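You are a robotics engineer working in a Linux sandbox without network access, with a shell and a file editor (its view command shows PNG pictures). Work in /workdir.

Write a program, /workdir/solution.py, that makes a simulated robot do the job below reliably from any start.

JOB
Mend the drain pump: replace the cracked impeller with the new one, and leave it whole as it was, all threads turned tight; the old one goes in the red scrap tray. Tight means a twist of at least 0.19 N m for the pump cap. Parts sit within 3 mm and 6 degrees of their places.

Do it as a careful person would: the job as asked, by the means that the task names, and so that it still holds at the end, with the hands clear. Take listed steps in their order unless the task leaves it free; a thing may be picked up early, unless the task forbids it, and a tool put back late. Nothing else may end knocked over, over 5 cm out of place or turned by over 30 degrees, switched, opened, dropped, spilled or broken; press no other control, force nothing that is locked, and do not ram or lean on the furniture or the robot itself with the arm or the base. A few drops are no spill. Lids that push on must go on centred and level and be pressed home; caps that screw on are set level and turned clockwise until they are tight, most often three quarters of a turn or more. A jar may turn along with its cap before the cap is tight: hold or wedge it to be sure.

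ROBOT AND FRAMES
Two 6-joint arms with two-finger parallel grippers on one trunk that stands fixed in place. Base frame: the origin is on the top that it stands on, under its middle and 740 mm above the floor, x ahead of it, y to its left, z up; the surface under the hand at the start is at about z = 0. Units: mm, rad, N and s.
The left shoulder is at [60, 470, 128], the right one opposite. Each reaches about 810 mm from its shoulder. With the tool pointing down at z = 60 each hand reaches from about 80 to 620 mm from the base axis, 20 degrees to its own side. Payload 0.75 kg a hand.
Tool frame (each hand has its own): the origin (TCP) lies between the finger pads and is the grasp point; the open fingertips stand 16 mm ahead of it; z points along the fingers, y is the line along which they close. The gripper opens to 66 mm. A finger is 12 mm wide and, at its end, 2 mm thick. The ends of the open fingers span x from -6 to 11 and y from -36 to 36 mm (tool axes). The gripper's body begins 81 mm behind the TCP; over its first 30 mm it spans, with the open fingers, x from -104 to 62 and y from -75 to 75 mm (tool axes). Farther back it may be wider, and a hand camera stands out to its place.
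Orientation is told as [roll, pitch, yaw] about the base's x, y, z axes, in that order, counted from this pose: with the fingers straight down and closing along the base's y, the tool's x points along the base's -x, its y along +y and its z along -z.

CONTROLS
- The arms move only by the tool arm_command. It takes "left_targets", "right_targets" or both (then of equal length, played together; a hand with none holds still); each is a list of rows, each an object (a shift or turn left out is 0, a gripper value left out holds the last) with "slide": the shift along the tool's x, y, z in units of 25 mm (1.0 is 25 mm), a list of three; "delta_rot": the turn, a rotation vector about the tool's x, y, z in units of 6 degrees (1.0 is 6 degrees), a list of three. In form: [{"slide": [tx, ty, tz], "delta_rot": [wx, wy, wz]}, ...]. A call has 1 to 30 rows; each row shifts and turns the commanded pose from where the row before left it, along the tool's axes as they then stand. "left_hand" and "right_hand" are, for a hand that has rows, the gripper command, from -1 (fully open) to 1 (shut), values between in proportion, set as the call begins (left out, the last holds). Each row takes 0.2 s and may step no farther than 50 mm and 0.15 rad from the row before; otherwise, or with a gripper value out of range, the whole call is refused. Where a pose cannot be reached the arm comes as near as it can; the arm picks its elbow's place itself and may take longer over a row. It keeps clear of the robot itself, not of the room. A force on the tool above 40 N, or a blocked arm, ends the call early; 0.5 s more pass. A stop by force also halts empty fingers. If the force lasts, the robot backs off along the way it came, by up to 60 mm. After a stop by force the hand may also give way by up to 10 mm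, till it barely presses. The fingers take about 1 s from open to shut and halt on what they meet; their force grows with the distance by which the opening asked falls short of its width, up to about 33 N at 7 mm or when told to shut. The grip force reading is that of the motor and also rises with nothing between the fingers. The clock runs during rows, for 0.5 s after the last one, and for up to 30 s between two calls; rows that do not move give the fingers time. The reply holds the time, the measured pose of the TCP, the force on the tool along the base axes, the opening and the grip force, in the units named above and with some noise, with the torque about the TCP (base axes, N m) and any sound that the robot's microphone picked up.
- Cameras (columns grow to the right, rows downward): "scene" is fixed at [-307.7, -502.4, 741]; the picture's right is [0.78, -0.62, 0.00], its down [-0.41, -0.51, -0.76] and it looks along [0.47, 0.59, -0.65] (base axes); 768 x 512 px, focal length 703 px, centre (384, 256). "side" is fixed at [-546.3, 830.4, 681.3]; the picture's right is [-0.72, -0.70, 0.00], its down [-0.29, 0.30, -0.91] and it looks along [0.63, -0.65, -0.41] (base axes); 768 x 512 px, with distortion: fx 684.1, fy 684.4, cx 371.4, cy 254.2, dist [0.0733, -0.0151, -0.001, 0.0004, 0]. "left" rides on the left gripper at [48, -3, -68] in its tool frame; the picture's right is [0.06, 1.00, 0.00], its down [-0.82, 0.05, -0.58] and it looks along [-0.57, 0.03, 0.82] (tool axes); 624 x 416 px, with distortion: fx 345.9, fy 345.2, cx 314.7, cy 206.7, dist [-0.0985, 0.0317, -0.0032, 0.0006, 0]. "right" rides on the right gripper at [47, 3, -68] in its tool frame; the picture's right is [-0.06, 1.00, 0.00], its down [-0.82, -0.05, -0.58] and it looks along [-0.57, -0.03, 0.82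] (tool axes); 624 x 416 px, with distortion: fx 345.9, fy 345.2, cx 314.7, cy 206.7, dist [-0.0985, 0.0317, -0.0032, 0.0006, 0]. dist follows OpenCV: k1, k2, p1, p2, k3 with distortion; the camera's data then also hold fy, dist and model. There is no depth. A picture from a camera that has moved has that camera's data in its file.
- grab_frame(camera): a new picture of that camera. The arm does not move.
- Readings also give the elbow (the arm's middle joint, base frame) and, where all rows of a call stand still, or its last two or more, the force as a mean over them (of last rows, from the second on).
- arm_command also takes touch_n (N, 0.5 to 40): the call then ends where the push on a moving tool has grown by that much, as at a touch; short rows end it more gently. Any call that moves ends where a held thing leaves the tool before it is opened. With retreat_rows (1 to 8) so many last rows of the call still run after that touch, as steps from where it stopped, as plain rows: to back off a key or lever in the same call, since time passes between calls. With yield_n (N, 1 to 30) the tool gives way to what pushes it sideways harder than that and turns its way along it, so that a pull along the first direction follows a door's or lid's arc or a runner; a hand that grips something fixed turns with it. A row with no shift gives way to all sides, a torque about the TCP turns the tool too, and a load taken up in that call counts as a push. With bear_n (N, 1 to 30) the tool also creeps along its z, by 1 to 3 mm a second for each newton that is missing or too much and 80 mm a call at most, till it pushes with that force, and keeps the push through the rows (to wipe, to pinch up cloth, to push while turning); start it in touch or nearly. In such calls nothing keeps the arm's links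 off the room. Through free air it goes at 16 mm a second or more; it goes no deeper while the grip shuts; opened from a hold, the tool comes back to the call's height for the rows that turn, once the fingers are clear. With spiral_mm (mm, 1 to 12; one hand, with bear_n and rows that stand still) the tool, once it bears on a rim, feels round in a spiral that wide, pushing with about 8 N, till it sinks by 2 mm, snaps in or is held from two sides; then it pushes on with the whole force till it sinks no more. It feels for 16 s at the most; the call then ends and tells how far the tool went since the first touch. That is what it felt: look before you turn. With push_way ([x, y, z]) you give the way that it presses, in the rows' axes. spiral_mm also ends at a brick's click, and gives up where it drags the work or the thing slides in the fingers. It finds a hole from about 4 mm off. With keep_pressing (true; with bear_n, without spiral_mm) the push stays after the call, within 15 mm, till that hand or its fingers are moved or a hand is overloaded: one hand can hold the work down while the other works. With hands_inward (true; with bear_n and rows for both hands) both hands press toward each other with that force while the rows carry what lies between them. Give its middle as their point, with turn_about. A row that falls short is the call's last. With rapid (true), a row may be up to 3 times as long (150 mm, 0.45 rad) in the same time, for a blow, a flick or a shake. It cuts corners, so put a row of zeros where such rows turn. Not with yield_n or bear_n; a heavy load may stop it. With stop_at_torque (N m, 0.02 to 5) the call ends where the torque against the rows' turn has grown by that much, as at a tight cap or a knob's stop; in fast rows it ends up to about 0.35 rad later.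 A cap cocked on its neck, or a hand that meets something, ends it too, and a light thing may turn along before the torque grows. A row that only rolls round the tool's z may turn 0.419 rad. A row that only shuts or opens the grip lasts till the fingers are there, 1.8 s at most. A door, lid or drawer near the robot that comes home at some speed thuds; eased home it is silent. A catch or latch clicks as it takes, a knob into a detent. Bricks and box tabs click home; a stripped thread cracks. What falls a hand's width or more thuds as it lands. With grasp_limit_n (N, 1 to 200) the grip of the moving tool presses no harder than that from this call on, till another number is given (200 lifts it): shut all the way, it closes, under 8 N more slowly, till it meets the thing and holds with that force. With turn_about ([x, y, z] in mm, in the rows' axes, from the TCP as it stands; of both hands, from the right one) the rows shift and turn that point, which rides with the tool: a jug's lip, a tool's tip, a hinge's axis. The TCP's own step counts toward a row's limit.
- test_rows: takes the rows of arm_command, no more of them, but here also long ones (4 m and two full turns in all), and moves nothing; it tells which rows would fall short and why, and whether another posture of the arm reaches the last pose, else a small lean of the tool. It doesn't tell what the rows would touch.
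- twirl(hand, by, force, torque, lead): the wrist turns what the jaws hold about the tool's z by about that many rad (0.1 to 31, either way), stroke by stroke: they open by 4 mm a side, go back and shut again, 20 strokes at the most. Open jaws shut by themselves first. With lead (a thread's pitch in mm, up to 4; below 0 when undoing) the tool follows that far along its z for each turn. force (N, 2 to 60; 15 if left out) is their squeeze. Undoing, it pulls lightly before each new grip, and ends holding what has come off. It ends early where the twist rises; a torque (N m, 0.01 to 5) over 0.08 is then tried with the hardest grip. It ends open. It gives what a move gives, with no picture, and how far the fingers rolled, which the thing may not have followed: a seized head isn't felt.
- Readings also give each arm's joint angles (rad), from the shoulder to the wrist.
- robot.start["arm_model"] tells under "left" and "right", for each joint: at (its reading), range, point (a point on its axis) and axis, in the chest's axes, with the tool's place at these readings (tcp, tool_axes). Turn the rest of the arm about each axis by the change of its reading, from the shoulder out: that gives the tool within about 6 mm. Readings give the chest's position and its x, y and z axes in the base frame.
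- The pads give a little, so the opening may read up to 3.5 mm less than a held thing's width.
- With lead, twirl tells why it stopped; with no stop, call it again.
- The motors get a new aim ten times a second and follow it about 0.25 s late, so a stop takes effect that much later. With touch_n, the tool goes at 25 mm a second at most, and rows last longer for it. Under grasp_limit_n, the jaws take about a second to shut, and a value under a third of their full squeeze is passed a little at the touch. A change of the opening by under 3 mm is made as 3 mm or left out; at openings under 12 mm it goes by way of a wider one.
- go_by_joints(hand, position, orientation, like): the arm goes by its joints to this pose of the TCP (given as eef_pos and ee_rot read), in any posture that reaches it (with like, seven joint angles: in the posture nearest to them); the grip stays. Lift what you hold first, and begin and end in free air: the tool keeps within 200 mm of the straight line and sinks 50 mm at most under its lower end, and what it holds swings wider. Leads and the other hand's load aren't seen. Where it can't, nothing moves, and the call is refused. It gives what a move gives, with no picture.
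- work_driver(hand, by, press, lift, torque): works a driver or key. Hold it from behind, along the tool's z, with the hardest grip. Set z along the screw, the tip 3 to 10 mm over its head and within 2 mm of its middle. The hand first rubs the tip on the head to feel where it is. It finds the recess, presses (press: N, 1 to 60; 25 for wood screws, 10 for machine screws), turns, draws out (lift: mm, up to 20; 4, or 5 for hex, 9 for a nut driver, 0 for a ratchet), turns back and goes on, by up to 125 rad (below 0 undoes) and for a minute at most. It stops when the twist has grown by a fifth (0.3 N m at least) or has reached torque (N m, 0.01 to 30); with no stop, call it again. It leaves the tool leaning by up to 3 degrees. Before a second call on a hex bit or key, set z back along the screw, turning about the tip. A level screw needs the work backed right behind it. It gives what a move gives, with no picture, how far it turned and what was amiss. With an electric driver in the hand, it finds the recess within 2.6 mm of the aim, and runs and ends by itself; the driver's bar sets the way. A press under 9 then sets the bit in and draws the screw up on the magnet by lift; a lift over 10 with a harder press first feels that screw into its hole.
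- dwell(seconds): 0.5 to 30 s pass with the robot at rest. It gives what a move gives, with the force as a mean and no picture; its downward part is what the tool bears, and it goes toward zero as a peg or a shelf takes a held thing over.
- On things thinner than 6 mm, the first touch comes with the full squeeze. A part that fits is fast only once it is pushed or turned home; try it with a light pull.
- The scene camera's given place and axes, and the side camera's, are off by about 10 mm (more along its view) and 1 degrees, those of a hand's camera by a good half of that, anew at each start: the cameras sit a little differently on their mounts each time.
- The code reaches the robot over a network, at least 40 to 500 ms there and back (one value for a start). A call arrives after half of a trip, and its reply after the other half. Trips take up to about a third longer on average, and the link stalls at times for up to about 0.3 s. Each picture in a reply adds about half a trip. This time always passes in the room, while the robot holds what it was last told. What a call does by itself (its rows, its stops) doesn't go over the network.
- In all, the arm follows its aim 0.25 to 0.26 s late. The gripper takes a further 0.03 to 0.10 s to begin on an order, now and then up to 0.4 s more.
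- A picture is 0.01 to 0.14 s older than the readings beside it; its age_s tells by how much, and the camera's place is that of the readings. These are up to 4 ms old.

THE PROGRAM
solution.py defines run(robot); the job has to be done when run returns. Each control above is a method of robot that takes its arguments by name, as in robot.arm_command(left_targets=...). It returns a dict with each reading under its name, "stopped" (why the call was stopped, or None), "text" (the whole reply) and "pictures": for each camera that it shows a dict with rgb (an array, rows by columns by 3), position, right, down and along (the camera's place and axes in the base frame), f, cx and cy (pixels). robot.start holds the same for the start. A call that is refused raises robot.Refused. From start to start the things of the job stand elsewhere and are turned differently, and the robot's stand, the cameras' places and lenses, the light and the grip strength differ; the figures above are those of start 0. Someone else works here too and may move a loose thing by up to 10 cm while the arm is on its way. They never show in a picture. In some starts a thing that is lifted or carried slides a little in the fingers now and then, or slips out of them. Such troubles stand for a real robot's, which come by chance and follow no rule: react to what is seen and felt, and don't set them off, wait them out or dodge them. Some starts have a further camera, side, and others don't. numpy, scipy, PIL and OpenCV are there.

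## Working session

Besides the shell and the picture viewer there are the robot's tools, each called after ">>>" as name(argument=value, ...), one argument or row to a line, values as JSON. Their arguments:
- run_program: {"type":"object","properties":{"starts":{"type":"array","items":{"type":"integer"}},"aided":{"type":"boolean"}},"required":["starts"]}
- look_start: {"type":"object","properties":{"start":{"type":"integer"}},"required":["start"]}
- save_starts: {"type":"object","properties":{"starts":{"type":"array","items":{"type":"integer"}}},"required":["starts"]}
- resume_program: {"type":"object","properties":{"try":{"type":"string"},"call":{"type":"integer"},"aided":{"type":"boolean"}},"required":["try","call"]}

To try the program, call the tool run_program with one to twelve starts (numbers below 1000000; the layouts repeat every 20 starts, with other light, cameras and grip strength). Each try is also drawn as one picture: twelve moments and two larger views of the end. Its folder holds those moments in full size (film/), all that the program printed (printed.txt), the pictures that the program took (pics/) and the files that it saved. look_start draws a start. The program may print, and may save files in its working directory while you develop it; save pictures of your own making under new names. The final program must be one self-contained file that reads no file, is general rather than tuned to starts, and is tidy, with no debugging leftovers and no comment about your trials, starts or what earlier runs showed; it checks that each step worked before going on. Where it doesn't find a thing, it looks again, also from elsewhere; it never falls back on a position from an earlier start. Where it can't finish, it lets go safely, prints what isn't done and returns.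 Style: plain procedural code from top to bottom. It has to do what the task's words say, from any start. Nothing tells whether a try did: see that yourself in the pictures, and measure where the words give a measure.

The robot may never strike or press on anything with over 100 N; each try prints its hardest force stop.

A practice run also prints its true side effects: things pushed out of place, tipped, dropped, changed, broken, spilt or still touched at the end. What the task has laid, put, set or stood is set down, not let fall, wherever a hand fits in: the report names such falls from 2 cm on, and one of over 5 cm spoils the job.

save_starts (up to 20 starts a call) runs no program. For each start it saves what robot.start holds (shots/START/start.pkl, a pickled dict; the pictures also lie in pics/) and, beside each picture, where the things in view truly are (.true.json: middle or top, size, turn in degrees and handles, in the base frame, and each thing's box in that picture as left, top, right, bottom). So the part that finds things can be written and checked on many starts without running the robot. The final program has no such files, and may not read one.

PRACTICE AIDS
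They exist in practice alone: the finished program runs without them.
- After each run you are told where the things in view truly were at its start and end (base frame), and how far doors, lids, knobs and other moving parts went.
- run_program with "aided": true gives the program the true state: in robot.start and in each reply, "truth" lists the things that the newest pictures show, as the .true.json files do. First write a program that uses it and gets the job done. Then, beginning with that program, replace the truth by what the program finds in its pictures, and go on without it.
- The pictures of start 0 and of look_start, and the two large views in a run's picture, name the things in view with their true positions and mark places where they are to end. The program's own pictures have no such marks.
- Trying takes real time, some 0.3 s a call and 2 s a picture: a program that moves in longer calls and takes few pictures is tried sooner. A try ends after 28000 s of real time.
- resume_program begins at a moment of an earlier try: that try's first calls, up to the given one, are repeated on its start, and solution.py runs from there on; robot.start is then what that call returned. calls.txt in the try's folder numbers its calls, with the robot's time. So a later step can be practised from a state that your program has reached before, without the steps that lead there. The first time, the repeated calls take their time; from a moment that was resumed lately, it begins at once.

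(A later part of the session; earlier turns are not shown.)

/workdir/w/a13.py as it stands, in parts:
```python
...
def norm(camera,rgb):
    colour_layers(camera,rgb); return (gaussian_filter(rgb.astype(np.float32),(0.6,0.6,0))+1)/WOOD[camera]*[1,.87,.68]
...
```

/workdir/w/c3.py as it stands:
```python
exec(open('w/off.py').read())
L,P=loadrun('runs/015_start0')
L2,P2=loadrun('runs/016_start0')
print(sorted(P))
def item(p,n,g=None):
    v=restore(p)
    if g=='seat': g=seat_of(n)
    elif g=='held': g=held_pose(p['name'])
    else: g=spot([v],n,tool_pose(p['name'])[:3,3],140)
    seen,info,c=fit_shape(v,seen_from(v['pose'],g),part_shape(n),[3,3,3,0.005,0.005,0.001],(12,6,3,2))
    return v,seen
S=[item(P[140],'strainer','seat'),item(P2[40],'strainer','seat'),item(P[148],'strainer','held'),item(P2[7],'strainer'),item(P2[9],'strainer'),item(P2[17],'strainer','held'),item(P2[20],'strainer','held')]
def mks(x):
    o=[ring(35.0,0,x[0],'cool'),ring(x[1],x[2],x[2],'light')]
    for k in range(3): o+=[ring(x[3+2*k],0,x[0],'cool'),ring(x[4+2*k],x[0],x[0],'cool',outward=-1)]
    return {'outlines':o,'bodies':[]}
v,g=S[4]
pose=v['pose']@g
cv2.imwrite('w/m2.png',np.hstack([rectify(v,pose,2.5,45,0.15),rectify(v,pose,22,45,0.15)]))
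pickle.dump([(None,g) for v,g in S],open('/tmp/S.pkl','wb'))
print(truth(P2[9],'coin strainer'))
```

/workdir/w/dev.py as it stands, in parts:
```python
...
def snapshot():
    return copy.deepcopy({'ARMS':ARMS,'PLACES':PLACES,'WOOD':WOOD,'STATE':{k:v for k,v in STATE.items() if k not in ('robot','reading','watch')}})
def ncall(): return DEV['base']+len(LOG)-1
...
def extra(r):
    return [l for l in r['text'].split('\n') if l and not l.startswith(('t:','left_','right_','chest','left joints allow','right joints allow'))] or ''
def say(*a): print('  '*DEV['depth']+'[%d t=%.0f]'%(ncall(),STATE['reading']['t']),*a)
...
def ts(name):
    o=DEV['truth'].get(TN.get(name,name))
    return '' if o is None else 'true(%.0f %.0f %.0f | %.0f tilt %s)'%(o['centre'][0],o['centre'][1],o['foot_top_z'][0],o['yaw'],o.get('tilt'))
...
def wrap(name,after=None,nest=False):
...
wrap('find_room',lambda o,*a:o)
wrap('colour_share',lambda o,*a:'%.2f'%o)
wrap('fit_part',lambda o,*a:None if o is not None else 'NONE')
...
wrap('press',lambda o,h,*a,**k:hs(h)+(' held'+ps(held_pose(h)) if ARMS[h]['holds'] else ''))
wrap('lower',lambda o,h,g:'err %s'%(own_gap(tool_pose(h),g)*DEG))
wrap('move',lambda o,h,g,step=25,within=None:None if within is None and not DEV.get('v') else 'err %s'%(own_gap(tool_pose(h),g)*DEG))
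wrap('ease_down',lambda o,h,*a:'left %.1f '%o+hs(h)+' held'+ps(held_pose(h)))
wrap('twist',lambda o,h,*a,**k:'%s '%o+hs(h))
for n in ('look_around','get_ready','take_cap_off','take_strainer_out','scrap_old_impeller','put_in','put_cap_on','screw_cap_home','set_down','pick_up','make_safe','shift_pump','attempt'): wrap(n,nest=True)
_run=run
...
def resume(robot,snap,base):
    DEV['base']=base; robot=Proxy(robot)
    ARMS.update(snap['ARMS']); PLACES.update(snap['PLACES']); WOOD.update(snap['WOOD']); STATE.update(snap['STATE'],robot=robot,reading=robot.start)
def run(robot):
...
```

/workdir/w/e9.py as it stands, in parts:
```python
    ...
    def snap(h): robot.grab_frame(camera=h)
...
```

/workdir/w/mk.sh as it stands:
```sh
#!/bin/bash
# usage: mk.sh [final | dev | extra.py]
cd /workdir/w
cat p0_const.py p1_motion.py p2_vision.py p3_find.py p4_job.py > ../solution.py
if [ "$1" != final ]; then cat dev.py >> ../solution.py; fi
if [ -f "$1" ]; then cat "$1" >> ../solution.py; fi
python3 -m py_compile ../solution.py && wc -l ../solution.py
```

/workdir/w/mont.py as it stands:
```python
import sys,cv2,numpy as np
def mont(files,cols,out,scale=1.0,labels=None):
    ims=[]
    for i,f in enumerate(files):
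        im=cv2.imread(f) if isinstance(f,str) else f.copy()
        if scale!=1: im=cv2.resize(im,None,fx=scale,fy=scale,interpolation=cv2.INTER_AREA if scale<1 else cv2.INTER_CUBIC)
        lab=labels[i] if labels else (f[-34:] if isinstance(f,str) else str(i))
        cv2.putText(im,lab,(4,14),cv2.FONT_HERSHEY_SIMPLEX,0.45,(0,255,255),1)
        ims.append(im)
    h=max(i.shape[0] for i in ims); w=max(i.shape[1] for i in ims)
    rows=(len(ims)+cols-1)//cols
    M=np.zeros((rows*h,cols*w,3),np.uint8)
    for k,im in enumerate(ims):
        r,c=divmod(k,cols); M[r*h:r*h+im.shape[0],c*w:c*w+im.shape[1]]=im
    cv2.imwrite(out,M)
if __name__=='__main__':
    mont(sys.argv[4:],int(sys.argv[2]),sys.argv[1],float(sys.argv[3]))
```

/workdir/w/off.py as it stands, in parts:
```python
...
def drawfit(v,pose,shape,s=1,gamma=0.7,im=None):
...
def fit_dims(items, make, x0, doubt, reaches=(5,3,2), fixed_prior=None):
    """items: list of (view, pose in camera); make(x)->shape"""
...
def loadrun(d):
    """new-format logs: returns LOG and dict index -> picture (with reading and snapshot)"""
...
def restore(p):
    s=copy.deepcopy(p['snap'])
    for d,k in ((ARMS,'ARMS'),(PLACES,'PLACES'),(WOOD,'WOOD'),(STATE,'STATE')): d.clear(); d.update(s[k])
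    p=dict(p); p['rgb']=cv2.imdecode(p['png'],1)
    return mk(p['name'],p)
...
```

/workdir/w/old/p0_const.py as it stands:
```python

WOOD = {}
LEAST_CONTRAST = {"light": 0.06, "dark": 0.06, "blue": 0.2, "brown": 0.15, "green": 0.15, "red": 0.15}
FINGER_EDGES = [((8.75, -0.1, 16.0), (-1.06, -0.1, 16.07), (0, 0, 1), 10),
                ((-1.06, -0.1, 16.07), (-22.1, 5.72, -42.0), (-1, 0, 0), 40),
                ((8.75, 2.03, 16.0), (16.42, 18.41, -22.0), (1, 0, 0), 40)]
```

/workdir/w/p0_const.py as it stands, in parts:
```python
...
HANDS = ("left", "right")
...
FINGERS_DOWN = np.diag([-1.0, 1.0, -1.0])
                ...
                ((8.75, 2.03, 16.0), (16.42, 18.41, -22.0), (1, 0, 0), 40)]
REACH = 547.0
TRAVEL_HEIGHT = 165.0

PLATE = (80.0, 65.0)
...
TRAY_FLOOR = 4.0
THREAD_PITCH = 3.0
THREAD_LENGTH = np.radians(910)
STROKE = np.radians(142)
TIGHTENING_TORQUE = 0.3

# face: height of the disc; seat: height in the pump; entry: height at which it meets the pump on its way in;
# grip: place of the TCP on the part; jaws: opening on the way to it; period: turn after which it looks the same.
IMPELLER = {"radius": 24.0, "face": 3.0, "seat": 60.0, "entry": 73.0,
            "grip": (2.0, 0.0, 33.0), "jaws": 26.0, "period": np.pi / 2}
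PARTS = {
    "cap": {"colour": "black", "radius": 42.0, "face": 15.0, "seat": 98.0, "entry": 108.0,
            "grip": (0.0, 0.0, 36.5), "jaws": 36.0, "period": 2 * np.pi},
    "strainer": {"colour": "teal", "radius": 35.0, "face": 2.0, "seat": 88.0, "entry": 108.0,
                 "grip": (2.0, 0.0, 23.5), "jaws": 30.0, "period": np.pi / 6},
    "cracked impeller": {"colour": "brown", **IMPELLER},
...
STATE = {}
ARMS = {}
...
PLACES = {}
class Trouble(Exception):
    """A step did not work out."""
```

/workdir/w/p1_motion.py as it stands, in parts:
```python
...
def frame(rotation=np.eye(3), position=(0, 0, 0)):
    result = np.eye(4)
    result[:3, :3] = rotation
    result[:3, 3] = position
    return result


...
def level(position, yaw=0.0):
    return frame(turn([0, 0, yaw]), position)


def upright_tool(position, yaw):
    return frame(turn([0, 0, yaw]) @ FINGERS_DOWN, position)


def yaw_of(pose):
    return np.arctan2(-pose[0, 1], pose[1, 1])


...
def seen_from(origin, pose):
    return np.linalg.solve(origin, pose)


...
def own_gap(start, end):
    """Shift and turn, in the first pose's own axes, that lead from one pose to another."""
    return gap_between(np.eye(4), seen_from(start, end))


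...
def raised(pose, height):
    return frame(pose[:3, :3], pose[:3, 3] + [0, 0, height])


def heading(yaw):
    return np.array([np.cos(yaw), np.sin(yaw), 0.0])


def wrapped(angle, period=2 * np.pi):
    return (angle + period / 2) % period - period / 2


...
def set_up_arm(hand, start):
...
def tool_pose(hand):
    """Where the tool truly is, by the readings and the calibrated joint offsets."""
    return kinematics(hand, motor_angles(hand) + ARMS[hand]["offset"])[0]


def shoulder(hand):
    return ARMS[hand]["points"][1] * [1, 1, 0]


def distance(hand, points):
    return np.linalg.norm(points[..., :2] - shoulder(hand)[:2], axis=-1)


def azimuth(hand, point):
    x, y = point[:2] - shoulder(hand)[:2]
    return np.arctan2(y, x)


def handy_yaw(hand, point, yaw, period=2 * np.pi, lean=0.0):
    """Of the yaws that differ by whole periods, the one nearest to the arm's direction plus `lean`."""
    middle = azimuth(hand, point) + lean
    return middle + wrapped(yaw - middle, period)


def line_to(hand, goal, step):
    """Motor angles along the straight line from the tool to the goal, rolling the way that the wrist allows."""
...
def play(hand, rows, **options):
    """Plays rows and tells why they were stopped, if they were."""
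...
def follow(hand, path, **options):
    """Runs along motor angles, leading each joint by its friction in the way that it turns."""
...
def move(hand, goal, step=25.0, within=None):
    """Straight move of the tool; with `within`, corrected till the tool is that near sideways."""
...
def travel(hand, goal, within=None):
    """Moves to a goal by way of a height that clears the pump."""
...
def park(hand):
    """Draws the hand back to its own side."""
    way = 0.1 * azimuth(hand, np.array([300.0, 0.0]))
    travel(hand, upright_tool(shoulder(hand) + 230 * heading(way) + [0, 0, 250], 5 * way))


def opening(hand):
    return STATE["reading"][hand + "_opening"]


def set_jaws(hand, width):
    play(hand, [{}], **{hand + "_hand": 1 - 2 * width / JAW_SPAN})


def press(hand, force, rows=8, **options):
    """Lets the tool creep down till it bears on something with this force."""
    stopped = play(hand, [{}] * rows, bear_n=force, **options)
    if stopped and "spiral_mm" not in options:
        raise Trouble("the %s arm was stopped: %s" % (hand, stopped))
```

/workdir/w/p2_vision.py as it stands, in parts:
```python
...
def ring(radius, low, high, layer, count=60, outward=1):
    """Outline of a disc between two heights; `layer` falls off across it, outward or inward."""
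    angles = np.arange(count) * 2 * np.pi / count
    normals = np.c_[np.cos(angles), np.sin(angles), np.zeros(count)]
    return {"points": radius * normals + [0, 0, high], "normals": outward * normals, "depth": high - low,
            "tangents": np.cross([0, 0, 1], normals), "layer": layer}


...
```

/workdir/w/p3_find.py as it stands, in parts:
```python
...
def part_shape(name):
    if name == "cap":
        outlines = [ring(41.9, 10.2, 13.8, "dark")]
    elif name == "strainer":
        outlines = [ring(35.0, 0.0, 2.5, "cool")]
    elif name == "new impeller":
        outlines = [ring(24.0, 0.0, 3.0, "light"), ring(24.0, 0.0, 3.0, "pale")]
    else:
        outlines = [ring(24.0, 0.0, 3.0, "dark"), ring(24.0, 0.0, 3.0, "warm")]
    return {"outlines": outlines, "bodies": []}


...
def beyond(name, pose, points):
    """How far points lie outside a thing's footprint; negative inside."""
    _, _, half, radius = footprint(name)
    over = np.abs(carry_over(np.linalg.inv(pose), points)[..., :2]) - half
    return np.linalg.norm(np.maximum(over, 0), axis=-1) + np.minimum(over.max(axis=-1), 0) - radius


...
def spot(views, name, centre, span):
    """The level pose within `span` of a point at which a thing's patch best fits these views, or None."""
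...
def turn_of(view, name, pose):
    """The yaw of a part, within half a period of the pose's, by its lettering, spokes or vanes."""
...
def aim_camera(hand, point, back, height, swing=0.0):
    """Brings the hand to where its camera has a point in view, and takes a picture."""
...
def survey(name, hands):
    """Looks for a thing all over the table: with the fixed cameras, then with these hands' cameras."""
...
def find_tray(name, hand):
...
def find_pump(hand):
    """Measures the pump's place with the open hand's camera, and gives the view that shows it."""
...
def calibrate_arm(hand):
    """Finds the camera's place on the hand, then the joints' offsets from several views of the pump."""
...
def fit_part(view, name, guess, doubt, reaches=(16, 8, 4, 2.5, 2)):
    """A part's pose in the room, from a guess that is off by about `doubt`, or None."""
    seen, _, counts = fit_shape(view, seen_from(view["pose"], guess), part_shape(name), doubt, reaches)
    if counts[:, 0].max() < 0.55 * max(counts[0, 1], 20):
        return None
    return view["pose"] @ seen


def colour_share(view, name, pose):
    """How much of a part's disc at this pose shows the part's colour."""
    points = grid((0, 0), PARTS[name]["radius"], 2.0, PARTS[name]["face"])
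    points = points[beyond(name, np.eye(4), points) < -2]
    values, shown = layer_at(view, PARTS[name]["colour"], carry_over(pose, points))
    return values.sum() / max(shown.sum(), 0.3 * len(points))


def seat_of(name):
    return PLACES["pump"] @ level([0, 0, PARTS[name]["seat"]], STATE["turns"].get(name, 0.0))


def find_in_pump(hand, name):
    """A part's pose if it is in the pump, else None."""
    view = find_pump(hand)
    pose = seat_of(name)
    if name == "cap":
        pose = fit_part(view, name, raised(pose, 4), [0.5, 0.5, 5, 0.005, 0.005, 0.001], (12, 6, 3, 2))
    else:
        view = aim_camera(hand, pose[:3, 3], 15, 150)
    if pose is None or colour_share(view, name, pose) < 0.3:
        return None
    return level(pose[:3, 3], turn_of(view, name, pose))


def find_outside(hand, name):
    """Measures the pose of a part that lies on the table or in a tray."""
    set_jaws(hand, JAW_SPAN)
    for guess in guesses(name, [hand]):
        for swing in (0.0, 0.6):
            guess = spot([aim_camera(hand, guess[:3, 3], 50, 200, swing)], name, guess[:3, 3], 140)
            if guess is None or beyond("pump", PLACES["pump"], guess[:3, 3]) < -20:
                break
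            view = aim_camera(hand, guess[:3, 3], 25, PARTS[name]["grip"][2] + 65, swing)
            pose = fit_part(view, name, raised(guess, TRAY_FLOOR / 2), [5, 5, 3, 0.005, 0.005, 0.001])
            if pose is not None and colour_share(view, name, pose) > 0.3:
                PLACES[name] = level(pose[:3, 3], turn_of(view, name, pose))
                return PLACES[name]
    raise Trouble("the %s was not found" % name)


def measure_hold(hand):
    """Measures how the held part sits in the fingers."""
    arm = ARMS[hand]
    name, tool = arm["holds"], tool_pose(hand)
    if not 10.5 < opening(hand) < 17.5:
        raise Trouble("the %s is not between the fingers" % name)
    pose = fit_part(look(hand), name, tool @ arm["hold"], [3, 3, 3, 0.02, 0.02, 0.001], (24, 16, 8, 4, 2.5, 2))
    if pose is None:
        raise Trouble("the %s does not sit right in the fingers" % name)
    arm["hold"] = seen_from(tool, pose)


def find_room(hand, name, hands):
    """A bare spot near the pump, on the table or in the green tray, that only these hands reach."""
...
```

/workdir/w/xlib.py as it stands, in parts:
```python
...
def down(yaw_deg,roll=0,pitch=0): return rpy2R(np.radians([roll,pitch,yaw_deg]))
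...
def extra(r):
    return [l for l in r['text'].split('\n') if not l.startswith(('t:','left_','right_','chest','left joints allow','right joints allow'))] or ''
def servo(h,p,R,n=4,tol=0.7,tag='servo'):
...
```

View /workdir/w/m2.png

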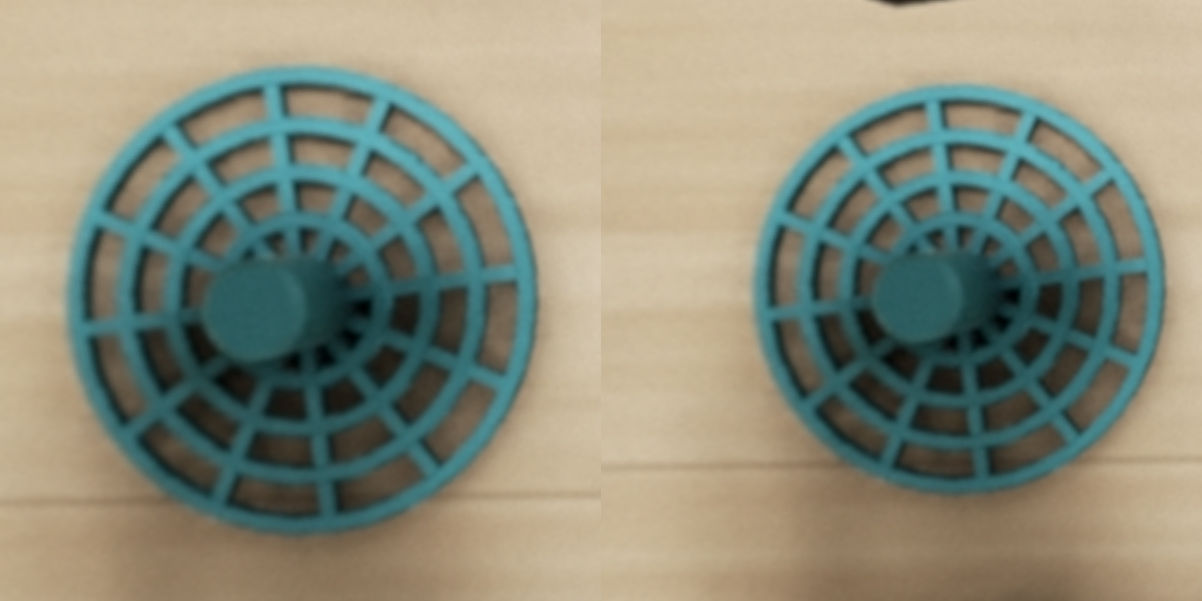

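```bash
cd /workdir; cat >> w/c3.py <<'E'
def mks(x):
    o=[ring(35.0,0,x[0],'cool')]
    for k in range(2): o+=[ring(x[1+2*k],x[5],x[0],'cool'),ring(x[2+2*k],x[0],x[0],'cool',outward=-1)]
    return {'outlines':o,'bodies':[(7,2,19)]}
x,poses=fit_dims(S,mks,[2.5,27.7,25,20.8,18.2,0.5],np.array([2,2,2,.01,.01,.001]),reaches=(3,2,2))
for (v,g),p in zip(S,poses): print((v['pose']@p)[:3,3],(v['pose']@g)[:3,3])
ims=[drawfit(v,p,mks(x),2)[0:600,350:950] for (v,g),p in zip(S,poses)]
I=[item(P[32],'new impeller'),item(P[248],'new impeller'),item(P[256],'new impeller','held'),item(P[259],'new impeller','held'),item(P[270],'new impeller','seat')]
def mki(x): return {'outlines':[ring(24.0,0,x[0],'light'),ring(24.0,0,x[0],'pale'),ring(x[1],x[2],x[2],'light')],'bodies':[]}
x,poses=fit_dims(I,mki,[3,6.8,26],np.array([2,2,2,.01,.01,.001]),reaches=(5,3,2))
for (v,g),p in zip(I,poses): print((v['pose']@p)[:3,3],(v['pose']@g)[:3,3])
ims+=[drawfit(v,p,mki(x),2)[0:600,350:950] for (v,g),p in zip(I,poses)]
cv2.imwrite('w/m1.png',np.vstack([np.hstack(ims[i:i+4]) for i in (0,4,8)]))
E
python3 w/c3.py
```

```text
[3, 4, 5, 7, 10, 12, 15, 19, 22, 24, 26, 29, 32, 35, 38, 54, 66, 78, 89, 101, 116, 125, 134, 137, 140, 148, 156, 159, 162, 172, 181, 184, 187, 191, 194, 196, 198, 201, 203, 211, 220, 222, 224, 226, 227, 229, 231, 233, 235, 237, 239, 243, 246, 248, 256, 259, 267, 270, 274, 277, 279, 287, 290]
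{'name': 'coin strainer', 'centre': [93.0, 160.0, 9.0], 'size': [70.0, 70.0, 18.0], 'yaw': -83.0, 'tilt': 0, 'foot_top_z': [0.0, 19.0]}
3 [ 0.93 27.72 24.59 20.71 17.66  0.21] median 0.2339091689615569
2 [ 0.59 27.72 24.52 20.71 17.54  0.19] median 0.21089588663626754
2 [ 0.5  27.72 24.5  20.71 17.51  0.14] median 0.22820842233607022
[259.81  44.    92.14] [260.37  43.41  88.96]
[260.2   43.94  92.19] [260.61  43.43  89.24]
[259.67  46.67 144.4 ] [259.75  46.7  142.44]
[ 98.2  163.23   3.89] [ 98.28 162.72   1.34]
[ 97.2  162.28   3.14] [ 97.25 161.97   0.97]
[ 96.72 166.32 141.71] [ 96.78 166.57 139.49]
[260.23  42.07 124.02] [260.3   42.01 122.04]
5 [ 1.47  7.47 23.23] median 0.1635478283919153
3 [ 1.51  7.51 22.96] median 0.17660422890261243
2 [ 1.52  7.52 22.96] median 0.1691058914101532
[206.27 299.67   4.92] [206.81 299.18   2.1 ]
[206.06 299.77   4.9 ] [206.55 299.24   2.06]
[204.58 302.15 135.09] [204.72 302.11 133.58]
[260.9   42.88 123.91] [260.99  42.74 122.22]
[260.25  43.11  60.63] [260.25  43.03  59.18]
```

View /workdir/w/m1.png

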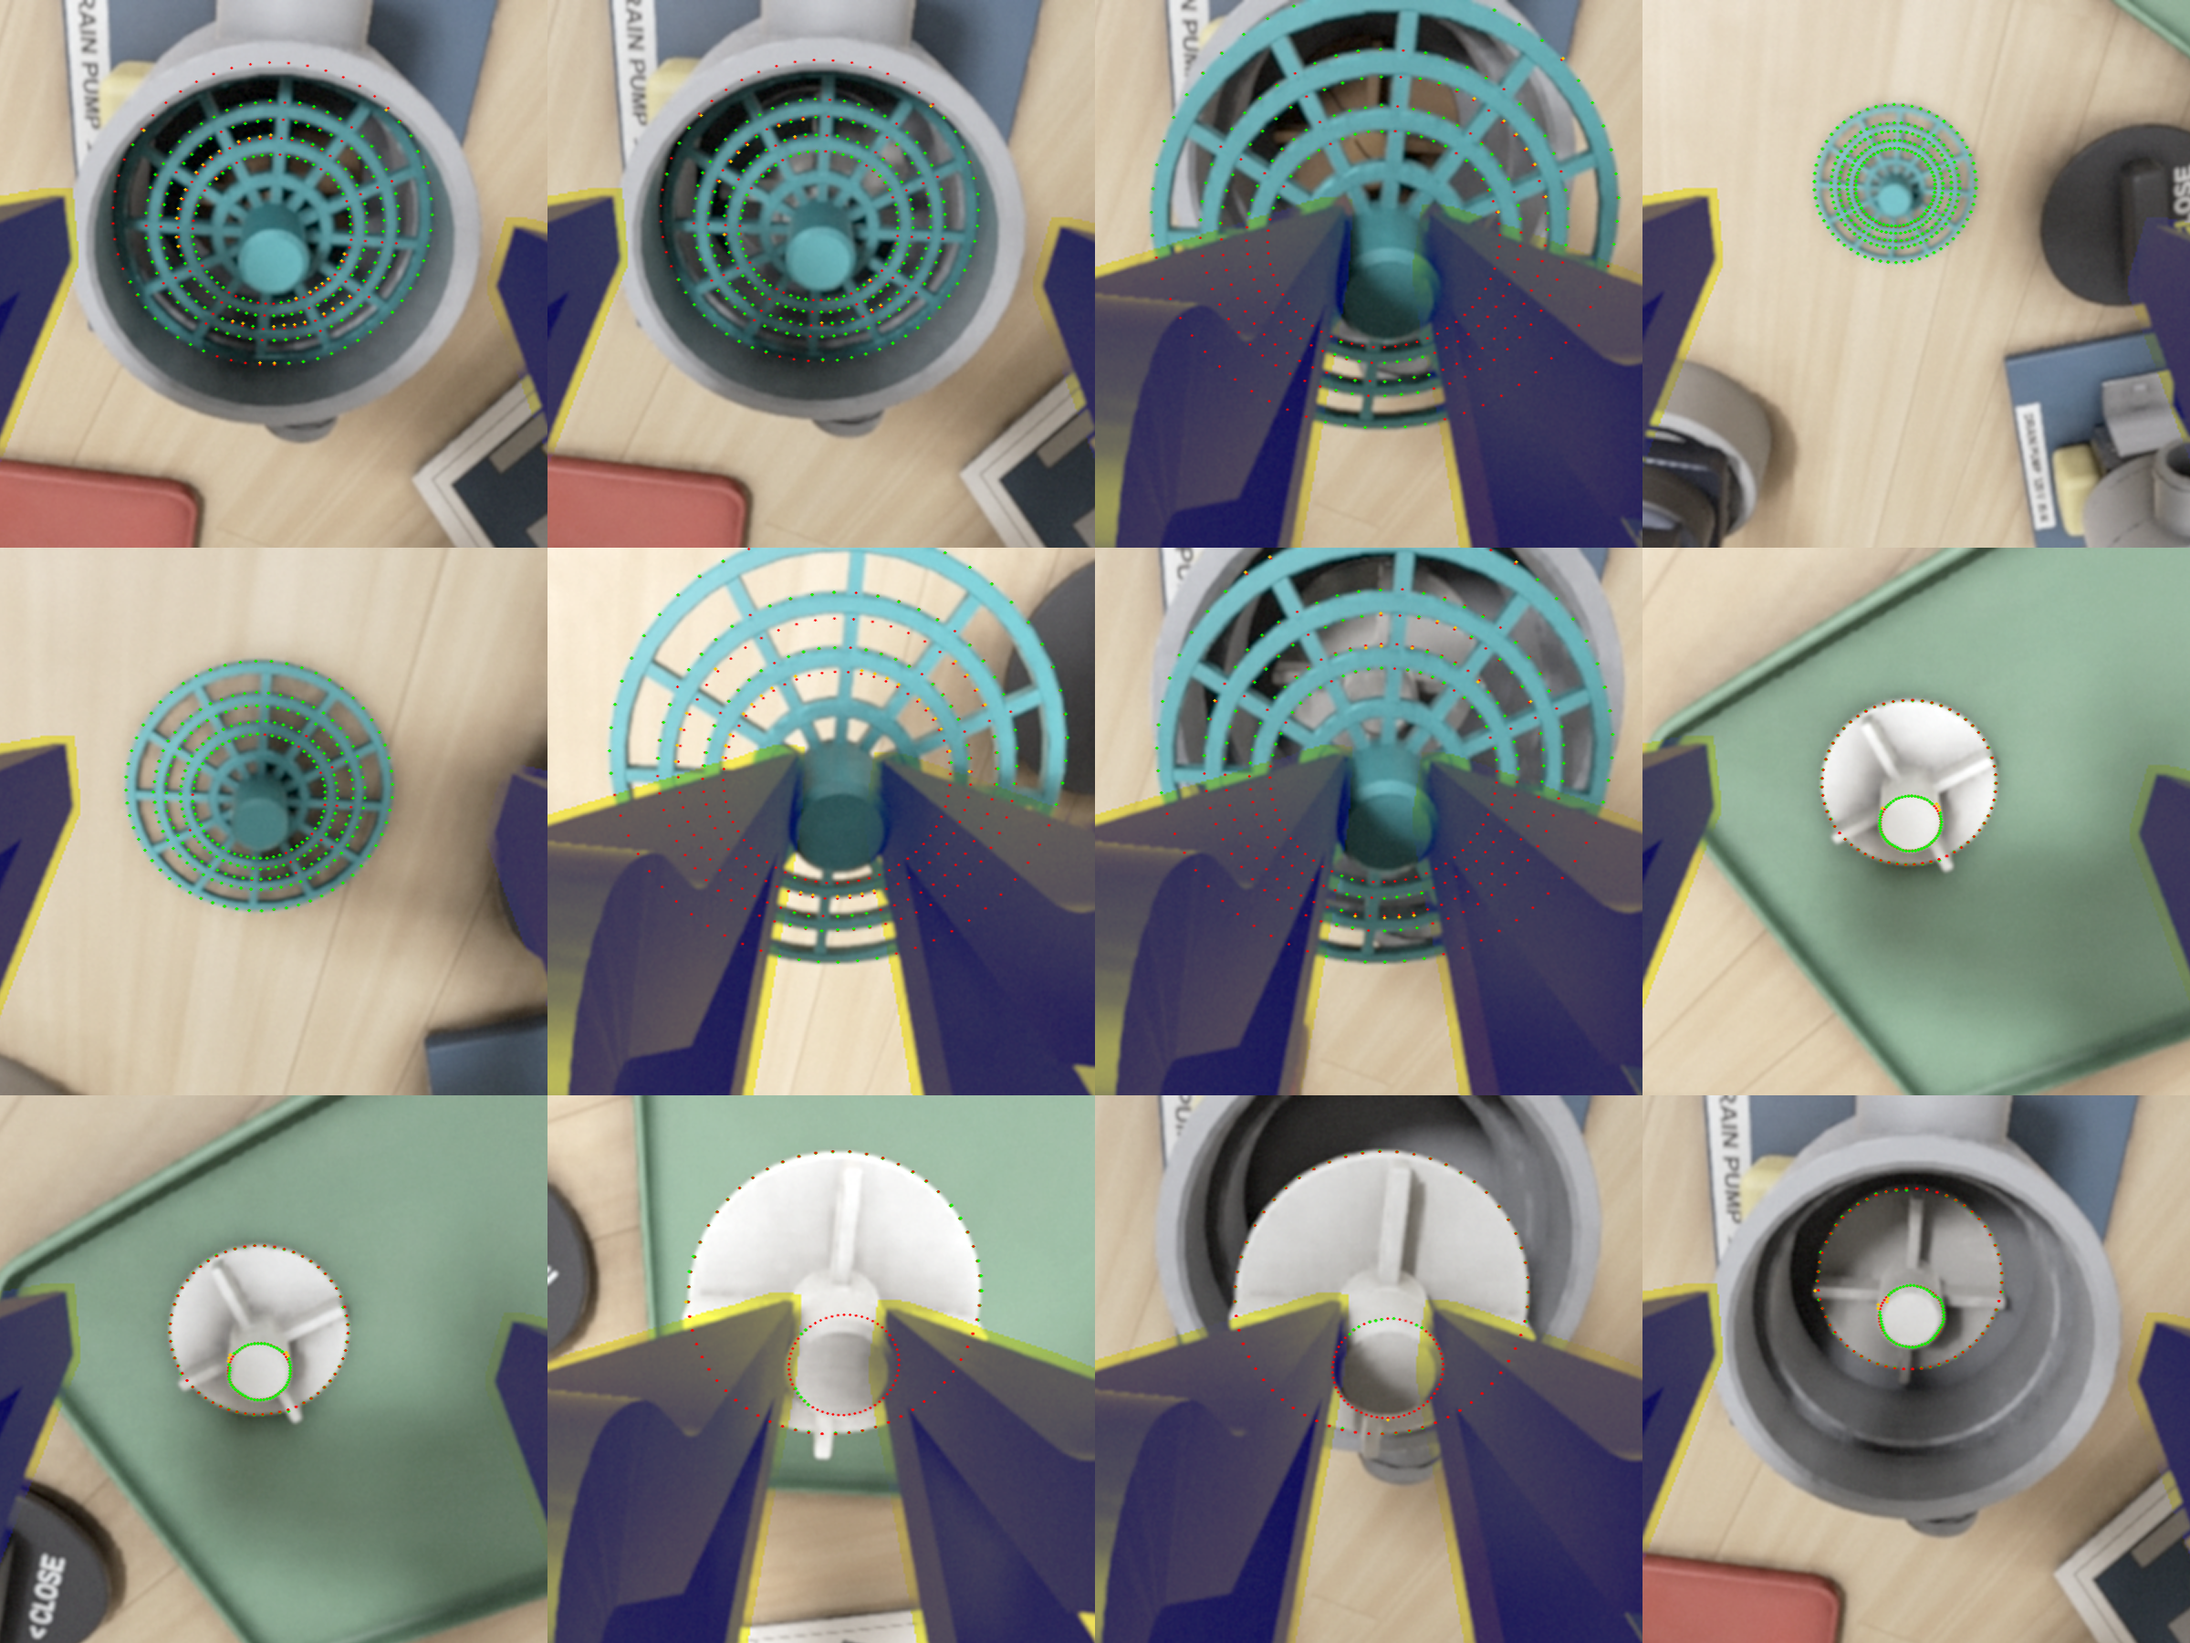

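```bash
cd /workdir/w; python3 - <<'E'
import re
s=open('p0_const.py').read()
s=s.replace('''REACH = 547.0
''','''REACH = 547.0
WRIST_RANGE = np.radians(161)
''')
s=s.replace('''THREAD_LENGTH = np.radians(910)
STROKE = np.radians(142)
''','''THREAD_LENGTH = np.radians(898)
STROKE = 2 * WRIST_RANGE - np.pi
''')
open('p0_const.py','w').write(s)

s=open('p3_find.py').read()
s=s.replace('''[ring(35.0, 0.0, 2.5, "cool")]''','''[ring(radius, 2.0, 3.0, "cool") for radius in (35.0, 27.7, 20.7)]''')
s=s.replace('''    """A part's pose if it is in the pump, else None."""
    view = find_pump(hand)
    pose = seat_of(name)
    if name == "cap":
        pose = fit_part(view, name, raised(pose, 4), [0.5, 0.5, 5, 0.005, 0.005, 0.001], (12, 6, 3, 2))
    else:
        view = aim_camera(hand, pose[:3, 3], 15, 150)
    if pose is None or colour_share(view, name, pose) < 0.3:
        return None
    return level(pose[:3, 3], turn_of(view, name, pose))
''','''    """A part's pose if it is in the pump, else None."""
    view = find_pump(hand)
    seat = seat_of(name)
    if name != "cap":
        view = aim_camera(hand, seat[:3, 3], 15, 150)
    if colour_share(view, name, seat) < 0.3:
        return None
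    pose = fit_part(view, name, raised(seat, 3), [0.7, 0.7, 5, 0.005, 0.005, 0.001], (12, 6, 3, 2))
    if pose is None and name == "cracked impeller":
        pose = seat
    if pose is None:
        raise Trouble("the %s lies askew in the pump" % name)
    return level(pose[:3, 3], turn_of(view, name, pose))
''')
s=s.replace('''    if not 10.5 < opening(hand) < 17.5:
        raise Trouble("the %s is not between the fingers" % name)
    pose''','''    check_grip(hand)
    pose''')
s=s.replace('''def measure_hold(hand):''','''def grips(hand):
    return 10.5 < opening(hand) < 17.5


def check_grip(hand):
    if not grips(hand):
        raise Trouble("the %s is not between the fingers" % ARMS[hand]["holds"])


def measure_hold(hand):''')
open('p3_find.py','w').write(s)
E
cat > p4_job.py <<'E'


# ---------------------------------------------------------------- handling

def lower(hand, goal):
    """Goes down slowly to a goal, and stops at anything in the way."""
    stopped = follow(hand, line_to(hand, goal, 5.0), touch_n=15)
    if stopped:
        raise Trouble("the %s hand was stopped on its way down: %s" % (hand, stopped))


def lift(hand):
    here = tool_pose(hand)
    if here[2, 3] < TRAVEL_HEIGHT:
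        move(hand, upright_tool([here[0, 3], here[1, 3], TRAVEL_HEIGHT], yaw_of(here)), step=10)


def wrist_roll(hand):
    here = tool_pose(hand)
    return wrapped(yaw_of(here) - azimuth(hand, here[:3, 3]))


def take_hold(hand, name, pose, lean=0.0):
    """Shuts the fingers on a part, with the wrist as near to `lean` as the part allows."""
    part = PARTS[name]
    yaw = handy_yaw(hand, pose[:3, 3], yaw_of(pose), min(part["period"], np.pi), lean)
    goal = level(pose[:3, 3], yaw) @ frame(FINGERS_DOWN, part["grip"])
    above = 25.0 if name in PLACES or name == "cap" else 132.0 - goal[2, 3]
    set_jaws(hand, part["jaws"])
    travel(hand, raised(goal, max(above, 25.0)), within=1.5)
    lower(hand, goal)
    move(hand, goal, within=1.0)
    set_jaws(hand, 0)
    ARMS[hand].update(holds=name, hold=seen_from(tool_pose(hand), pose))
    ARMS[hand]["hold"][1, 3] = 0
    if not grips(hand):
        let_go(hand)
        raise Trouble("the fingers missed the %s" % name)


def let_go(hand):
    """Opens the fingers a little and draws them up."""
    set_jaws(hand, PARTS[ARMS[hand]["holds"]]["jaws"])
    ARMS[hand]["holds"] = None
    lift(hand)


def held_pose(hand):
    return tool_pose(hand) @ ARMS[hand]["hold"]


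def tool_for(hand, pose):
    """The tool pose that brings the held part to this pose."""
    return pose @ np.linalg.inv(ARMS[hand]["hold"])


def yaw_in_hand(hand):
    return yaw_of(held_pose(hand)) - yaw_of(tool_pose(hand))


def set_down(hand):
    """Sets the held part down at the place that is noted for it."""
    name = ARMS[hand]["holds"]
    point = PLACES[name][:3, 3] * [1, 1, 0]
    in_tray = any(beyond(tray, PLACES[tray], point) < 0 for tray in ("green tray", "red tray"))
    pose = level(point + [0, 0, TRAY_FLOOR * in_tray], azimuth(hand, point) + yaw_in_hand(hand))
    travel(hand, tool_for(hand, raised(pose, 40)))
    lower(hand, tool_for(hand, raised(pose, 6)))
    press(hand, 3, rows=5)
    check_grip(hand)
    if abs(held_pose(hand)[2, 3] - pose[2, 3]) > 9:
        raise Trouble("the %s does not come to rest" % name)
    PLACES[name] = level(held_pose(hand)[:3, 3], yaw_of(pose))
    let_go(hand)


def pick_up(hand, name, pose, place):
    """Lifts a part; `place` is where it may be set down."""
    take_hold(hand, name, pose)
    PLACES[name] = level(place)
    lift(hand)
    measure_hold(hand)


def ease_down(hand, seat):
    """Lowers the held part toward its seat in short steps, each aimed anew; gives the height that is left."""
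    heights = [held_pose(hand)[2, 3] - seat[2, 3]]
    while heights[-1] > 2 and (len(heights) < 4 or heights[-1] < heights[-4] - 2):
        move(hand, tool_for(hand, raised(seat, max(heights[-1] - 2.5, 0))))
        heights.append(held_pose(hand)[2, 3] - seat[2, 3])
    return heights[-1]


def insert(hand, seat, force):
    """Brings the held part over the pump and presses it onto its seat."""
    name = ARMS[hand]["holds"]
    point, in_hand = seat[:3, 3], yaw_in_hand(hand)
    roll = wrapped(yaw_of(seat) - in_hand - azimuth(hand, point), PARTS[name]["period"])
    seat = level(point, in_hand + azimuth(hand, point) + np.clip(roll, -WRIST_RANGE, WRIST_RANGE))
    travel(hand, tool_for(hand, raised(seat, 122 - seat[2, 3])), within=2.0)
    measure_hold(hand)
    entry = tool_for(hand, raised(seat, PARTS[name]["entry"] + 6 - seat[2, 3]))
    lower(hand, entry)
    move(hand, entry, within=0.8)
    for _ in range(4):
        if ease_down(hand, seat) < 4:
            press(hand, force)
            break
        press(hand, 8, spiral_mm=4)
    check_grip(hand)
    if abs(held_pose(hand)[2, 3] - seat[2, 3]) > 5:
        raise Trouble("the %s does not go onto its seat" % name)
    del PLACES[name]


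def twist(hand, angle, step=0.2, **options):
    """Rolls the tool, anticlockwise from above, while it bears down; tells whether a torque stopped it."""
    count, before = int(abs(angle) / step) + 1, wrist_roll(hand)
    rows = [{"delta_rot": [0, 0, -angle / count / np.radians(6)]}] * count
    stopped = play(hand, rows, bear_n=7, **options)
    STATE["unscrewed"] += wrist_roll(hand) - before
    if stopped and "torque" not in stopped:
        raise Trouble("the %s arm was stopped: %s" % (hand, stopped))
    return bool(stopped)


def drag_pump(hand, goal):
    """Slides the pump to a point, holding it by the pipe that faces the arm."""
    for _ in range(4):
        find_pump(hand)
        centre = PLACES["pump"][:3, 3]
        if np.linalg.norm(goal - centre) < 8:
            return
        yaw = handy_yaw(hand, centre, yaw_of(PLACES["pump"]), np.pi)
        grip = upright_tool(centre - 64 * heading(yaw) + [0, 0, 88], yaw)
        set_jaws(hand, 50)
        travel(hand, raised(grip, 40), within=2.0)
        lower(hand, grip)
        move(hand, grip, within=2.0)
        set_jaws(hand, 0)
        if not 22 < opening(hand) < 34:
            raise Trouble("the fingers missed the pump's pipe")
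        move(hand, level(goal - centre) @ tool_pose(hand), step=4)
        set_jaws(hand, 50)
        lift(hand)
    raise Trouble("the pump does not slide")


def make_safe():
    """Empties both hands without letting anything fall, and draws them up."""
    for hand in HANDS:
        name = ARMS[hand]["holds"]
        if name in PLACES and grips(hand):
            try:
                lift(hand)
                set_down(hand)
            except STATE["troubles"]:
                for _ in range(2):
                    play(hand, [{}] * 25, bear_n=3)
        if ARMS[hand]["holds"]:
            if name in PLACES:
                PLACES[name] = level(tool_pose(hand)[:3, 3] * [1, 1, 0])
            let_go(hand)
        elif opening(hand) < 35:
            set_jaws(hand, opening(hand) + 12)
        lift(hand)


# ---------------------------------------------------------------- the job

def look_around():
    """Finds the pump and the trays, and gives each hand its share of the work."""
    for hand in HANDS:
        park(hand)
    for name in ("pump", "green tray", "red tray"):
        found = next(survey(name, HANDS), None)
        if found is None:
            raise Trouble("the %s was not found" % name)
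        PLACES[name] = found
    STATE["worker"], STATE["helper"] = sorted(HANDS, key=lambda hand: distance(hand, PLACES["green tray"][:3, 3]))


def get_ready():
    hand = STATE["worker"]
    calibrate_arm(hand)
    PLACES["new impeller"] = find_tray("green tray", hand)
    find_outside(hand, "new impeller")


def start_on_pump():
    """Clears the helping hand away and brings the pump within the working hand's reach; gives that hand."""
    hand = STATE["worker"]
    if distance(STATE["helper"], tool_pose(STATE["helper"])[:3, 3]) > 250:
        park(STATE["helper"])
    centre = PLACES["pump"][:3, 3]
    if distance(hand, centre) > REACH:
        STATE.setdefault("pump's place", centre)
        drag_pump(hand, shoulder(hand) + (REACH - 10) * heading(azimuth(hand, centre)))
    return hand


def find_cap(hand):
    """The pose of the cap if it is on the pump; its yaw and its height tell how far it is unscrewed."""
    pose = find_in_pump(hand, "cap")
    if pose is not None:
        turned = yaw_of(pose) - yaw_of(PLACES["pump"])
        rise = pose[2, 3] - STATE.setdefault("cap's height", pose[2, 3])
        expected = STATE["unscrewed"] if STATE["cap"] == "loose" else 0.0
        if abs(rise - THREAD_PITCH * expected / (2 * np.pi)) > 0.6 * THREAD_PITCH:
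            expected = min(2 * np.pi * rise / THREAD_PITCH, THREAD_LENGTH)
        STATE["unscrewed"] = expected + wrapped(turned - STATE["turns"].setdefault("cap", turned) - expected)
        PLACES.pop("cap", None)
    return pose


def take_cap_off():
    hand = start_on_pump()
    room = find_room(hand, "cap", [hand])
    for _ in range(14):
        pose = find_cap(hand)
        if pose is None:
            find_outside(hand, "cap")
            break
        take_hold(hand, "cap", pose, -STROKE / 2)
        STATE["cap"] = "loose"
        left = THREAD_LENGTH - STATE["unscrewed"]
        last = left < STROKE - 1.0
        twist(hand, STROKE if last else min(STROKE, left - 0.7))
        if last and not follow(hand, line_to(hand, raised(tool_pose(hand), 14), 3.0), touch_n=18):
            PLACES["cap"] = level(room)
            lift(hand)
            measure_hold(hand)
            set_down(hand)
            break
        let_go(hand)
    else:
        raise Trouble("the cap does not come off")
    STATE["cap"] = "off"


def take_out(hand, name, place):
    """Lifts a part out of the pump and sets it down; tells whether it was in there."""
    pose = find_in_pump(hand, name)
    if pose is None:
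        return False
    STATE["turns"].setdefault(name, yaw_of(pose) - yaw_of(PLACES["pump"]))
    PLACES.pop(name, None)
    pick_up(hand, name, pose, place)
    set_down(hand)
    return True


def take_strainer_out():
    hand = start_on_pump()
    if not take_out(hand, "strainer", find_room(hand, "strainer", [hand])):
        find_outside(hand, "strainer")


def is_scrapped(hand):
    name, tray = "cracked impeller", find_tray("red tray", hand)
    found = spot([aim_camera(hand, tray[:3, 3], 50, 200)], name, tray[:3, 3], 140)
    return found is not None and beyond("red tray", tray, found[:3, 3]) < -PARTS[name]["radius"]


def scrap_old_impeller():
    """The hand beside the red tray takes it there; where that hand cannot reach the pump, by way of the table."""
    worker, helper, name = start_on_pump(), STATE["helper"], "cracked impeller"
    direct = distance(helper, PLACES["pump"][:3, 3]) < REACH
    if not direct:
        take_out(worker, name, find_room(worker, name, HANDS))
    park(worker)
    if "doubt" not in ARMS[helper]:
        calibrate_arm(helper)
    if not is_scrapped(helper):
        middle = PLACES["red tray"][:3, 3]
        if not (direct and take_out(helper, name, middle)):
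            pick_up(helper, name, find_outside(helper, name), middle)
            set_down(helper)
        if not is_scrapped(helper):
            raise Trouble("the cracked impeller is not in the red tray")
    STATE["turns"]["new impeller"] = STATE["turns"][name]


def fetch(hand, name):
    """Picks up a part from the table or a tray, with the pump's place newly measured."""
    find_pump(hand)
    pose = find_outside(hand, name)
    pick_up(hand, name, pose, pose[:3, 3])


def is_seated(hand, name):
    pose = find_in_pump(hand, name)
    if pose is None:
        return False
    gap = own_gap(seat_of(name), pose)
    if np.linalg.norm(gap[:3]) < 2.8 and abs(gap[5]) < np.radians(5):
        PLACES.pop(name, None)
        return True
    take_out(hand, name, find_room(hand, name, [hand]))
    return False


def put_in(name, force):
    hand = start_on_pump()
    for _ in range(3):
        if is_seated(hand, name):
            return
        fetch(hand, name)
        insert(hand, seat_of(name), force)
        let_go(hand)
    raise Trouble("the %s does not sit in its place" % name)


def put_impeller_in():
    put_in("new impeller", 20)


def put_strainer_in():
    put_in("strainer", 10)


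def screw_cap_on():
    hand = start_on_pump()
    STATE["cap"] = "loose"
    if find_cap(hand) is None:
        fetch(hand, "cap")
        insert(hand, seat_of("cap") @ level([0, 0, THREAD_PITCH * THREAD_LENGTH / (2 * np.pi)], THREAD_LENGTH), 6)
        STATE["unscrewed"] = THREAD_LENGTH
        twist(hand, -min(STROKE, wrist_roll(hand) + WRIST_RANGE), stop_at_torque=TIGHTENING_TORQUE)
        let_go(hand)
    stopped = False
    for _ in range(14):
        pose = find_cap(hand)
        if pose is None:
            raise Trouble("the cap is not on the pump")
        if stopped and pose[2, 3] < STATE["cap's height"] + 0.4 * THREAD_PITCH:
            STATE["cap"] = "home"
            return
        if stopped:
            take_cap_off()
            raise Trouble("the cap jams on its thread")
        take_hold(hand, "cap", pose, STROKE / 2)
        step = 0.2 if STATE["unscrewed"] > STROKE + 0.6 else 0.09
        stopped = twist(hand, -STROKE, step, stop_at_torque=TIGHTENING_TORQUE)
        check_grip(hand)
        let_go(hand)
    raise Trouble("the cap does not get tight")


def tidy_up():
    if "pump's place" in STATE:
        drag_pump(STATE["worker"], STATE["pump's place"])
    for hand in HANDS:
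        park(hand)


def attempt(step):
    """Tries a step several times, each time from a safe state; tells whether it worked."""
    for _ in range(5):
        try:
            make_safe()
            step()
            return True
        except STATE["troubles"] as trouble:
            print("%s: %s" % (step.__name__.replace("_", " "), trouble))
    return False


def run(robot):
    STATE.update({"robot": robot, "reading": robot.start, "troubles": (Trouble, robot.Refused),
                  "fixed cameras": [camera for camera in robot.start["pictures"] if camera not in HANDS],
                  "cap": "home", "unscrewed": 0.0, "turns": {}})
    for hand in HANDS:
        set_up_arm(hand, robot.start)
    steps = [look_around, get_ready, take_cap_off, take_strainer_out, scrap_old_impeller,
             put_impeller_in, put_strainer_in, screw_cap_on, tidy_up]
    while steps and attempt(steps[0]):
        steps.pop(0)
    if steps:
        attempt(make_safe)
        print("Not done: " + ", ".join(step.__name__.replace("_", " ") for step in steps))
    else:
        print("The pump is mended.")
E
python3 - <<'E'
s=open('/workdir/w/dev.py').read()
s=s.replace("""for n in ('look_around','get_ready','take_cap_off','take_strainer_out','scrap_old_impeller','put_in','put_cap_on','screw_cap_home','set_down','pick_up','make_safe','shift_pump','attempt'): wrap(n,nest=True)""",
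"""wrap('is_scrapped',lambda o,h:'%s '%o+ts('cracked impeller'))
wrap('is_seated',lambda o,h,n:'%s '%o+ts(n))
for n in ('look_around','get_ready','take_cap_off','take_strainer_out','scrap_old_impeller','put_impeller_in','put_strainer_in','screw_cap_on','tidy_up','set_down','pick_up','insert','drag_pump'): wrap(n,nest=True)""")
s=s.replace("""if k not in ('robot','reading','watch')""","""if k not in ('robot','reading','troubles')""")
s=s.replace("""STATE.update(snap['STATE'],robot=robot,reading=robot.start)""","""STATE.update(snap['STATE'],robot=robot,reading=robot.start,troubles=(Trouble,robot.Refused))""")
s=s.replace("""if not l.startswith(('t:','left_'""","""if not l.startswith(('stops so far','t:','left_'""").replace("""if l and not l.startswith(('t:','left_'""","""if l and not l.startswith(('stops so far','t:','left_'""")
s=s.replace("""wrap('colour_share',lambda o,*a:'%.2f'%o)""","""wrap('colour_share',lambda o,*a:'%.2f'%o if 0.08<o<0.6 else None)""")
s=s.replace("""None if within is None and not DEV.get('v') else""","""None if (within is None or np.linalg.norm(own_gap(tool_pose(h),g)[:2])<within) and not DEV.get('v') else""")
s=s.replace("""wrap('lower',lambda o,h,g:'err %s'%(own_gap(tool_pose(h),g)*DEG))""","""wrap('lower',lambda o,h,g:'err %s'%(own_gap(tool_pose(h),g)*DEG) if DEV.get('v') else None)""")
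open('/workdir/w/dev.py','w').write(s)
E
./mk.sh dev
```

```text
1293 ../solution.py
```

```bash
cd /workdir; cat > w/c4.py <<'E'
exec(open('w/off.py').read())
L,P=loadrun('runs/015_start0')
for i in (38,116,137,140,159,162,243,267,270):
    v=restore(P[i]); print(i,{n:round(float(colour_share(v,n,seat_of(n))),2) for n in PARTS})
E
python3 w/c4.py
```

```text
38 {'cap': 0.94, 'strainer': 0.0, 'cracked impeller': 0.0, 'new impeller': 0.0}
116 {'cap': 0.98, 'strainer': 0.0, 'cracked impeller': 0.0, 'new impeller': 0.0}
137 {'cap': 0.22, 'strainer': 0.78, 'cracked impeller': 0.0, 'new impeller': 0.07}
140 {'cap': 0.24, 'strainer': 0.75, 'cracked impeller': 0.03, 'new impeller': 0.0}
159 {'cap': 0.51, 'strainer': 0.0, 'cracked impeller': 0.87, 'new impeller': 0.07}
162 {'cap': 0.41, 'strainer': 0.0, 'cracked impeller': 0.96, 'new impeller': 0.0}
243 {'cap': 0.61, 'strainer': 0.0, 'cracked impeller': 0.0, 'new impeller': 0.27}
267 {'cap': 0.56, 'strainer': 0.0, 'cracked impeller': 0.0, 'new impeller': 0.63}
270 {'cap': 0.45, 'strainer': 0.0, 'cracked impeller': 0.0, 'new impeller': 0.75}
```

```bash
cd /workdir/w; python3 - <<'E'
s=open('p0_const.py').read()
s=s.replace('''"grip": (2.0, 0.0, 33.0), "jaws": 26.0, "period": np.pi / 2}''','''"grip": (2.0, 0.0, 33.0), "jaws": 26.0, "period": np.pi / 2, "share": 0.4}''')
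s=s.replace('''"jaws": 36.0, "period": 2 * np.pi}''','''"jaws": 36.0, "period": 2 * np.pi, "share": 0.75}''')
s=s.replace('''"jaws": 30.0, "period": np.pi / 6}''','''"jaws": 30.0, "period": np.pi / 6, "share": 0.3}''')
s=s.replace('''period: turn after which it looks the same.''','''period: turn after which it looks the same;
# share: how much of its disc shows its colour at the least.''')
open('p0_const.py','w').write(s)
s=open('p3_find.py').read()
a=s.index('def find_in_pump'); b=s.index('def find_outside')
s=s[:a]+'''def find_in_pump(hand, name):
    """A part's pose if it is in the pump, else None."""
    if name in PLACES and beyond("pump", PLACES["pump"], PLACES[name][:3, 3]) > 25:
        return None
    view = find_pump(hand)
    seat = seat_of(name)
    if name != "cap":
        view = aim_camera(hand, seat[:3, 3], 15, 150)
    pose = fit_part(view, name, raised(seat, 3), [0.7, 0.7, 5, 0.005, 0.005, 0.001], (12, 6, 3, 2))
    if colour_share(view, name, seat if pose is None else pose) < PARTS[name]["share"]:
        return None
    if pose is None and name == "cracked impeller":
        pose = seat
    if pose is None:
        raise Trouble("the %s lies askew in the pump" % name)
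    PLACES.pop(name, None)
    return level(pose[:3, 3], turn_of(view, name, pose))


'''+s[b:]
s=s.replace('''if pose is not None and colour_share(view, name, pose) > 0.3:''','''if pose is not None and colour_share(view, name, pose) > PARTS[name]["share"]:''')
open('p3_find.py','w').write(s)
s=open('p4_job.py').read()
s=s.replace('''        PLACES.pop("cap", None)
''','').replace('''    PLACES.pop(name, None)
    pick_up''','''    pick_up''').replace('''        PLACES.pop(name, None)
        return True''','''        return True''')
open('p4_job.py','w').write(s)
E
./mk.sh dev
```

```text
1294 ../solution.py
```

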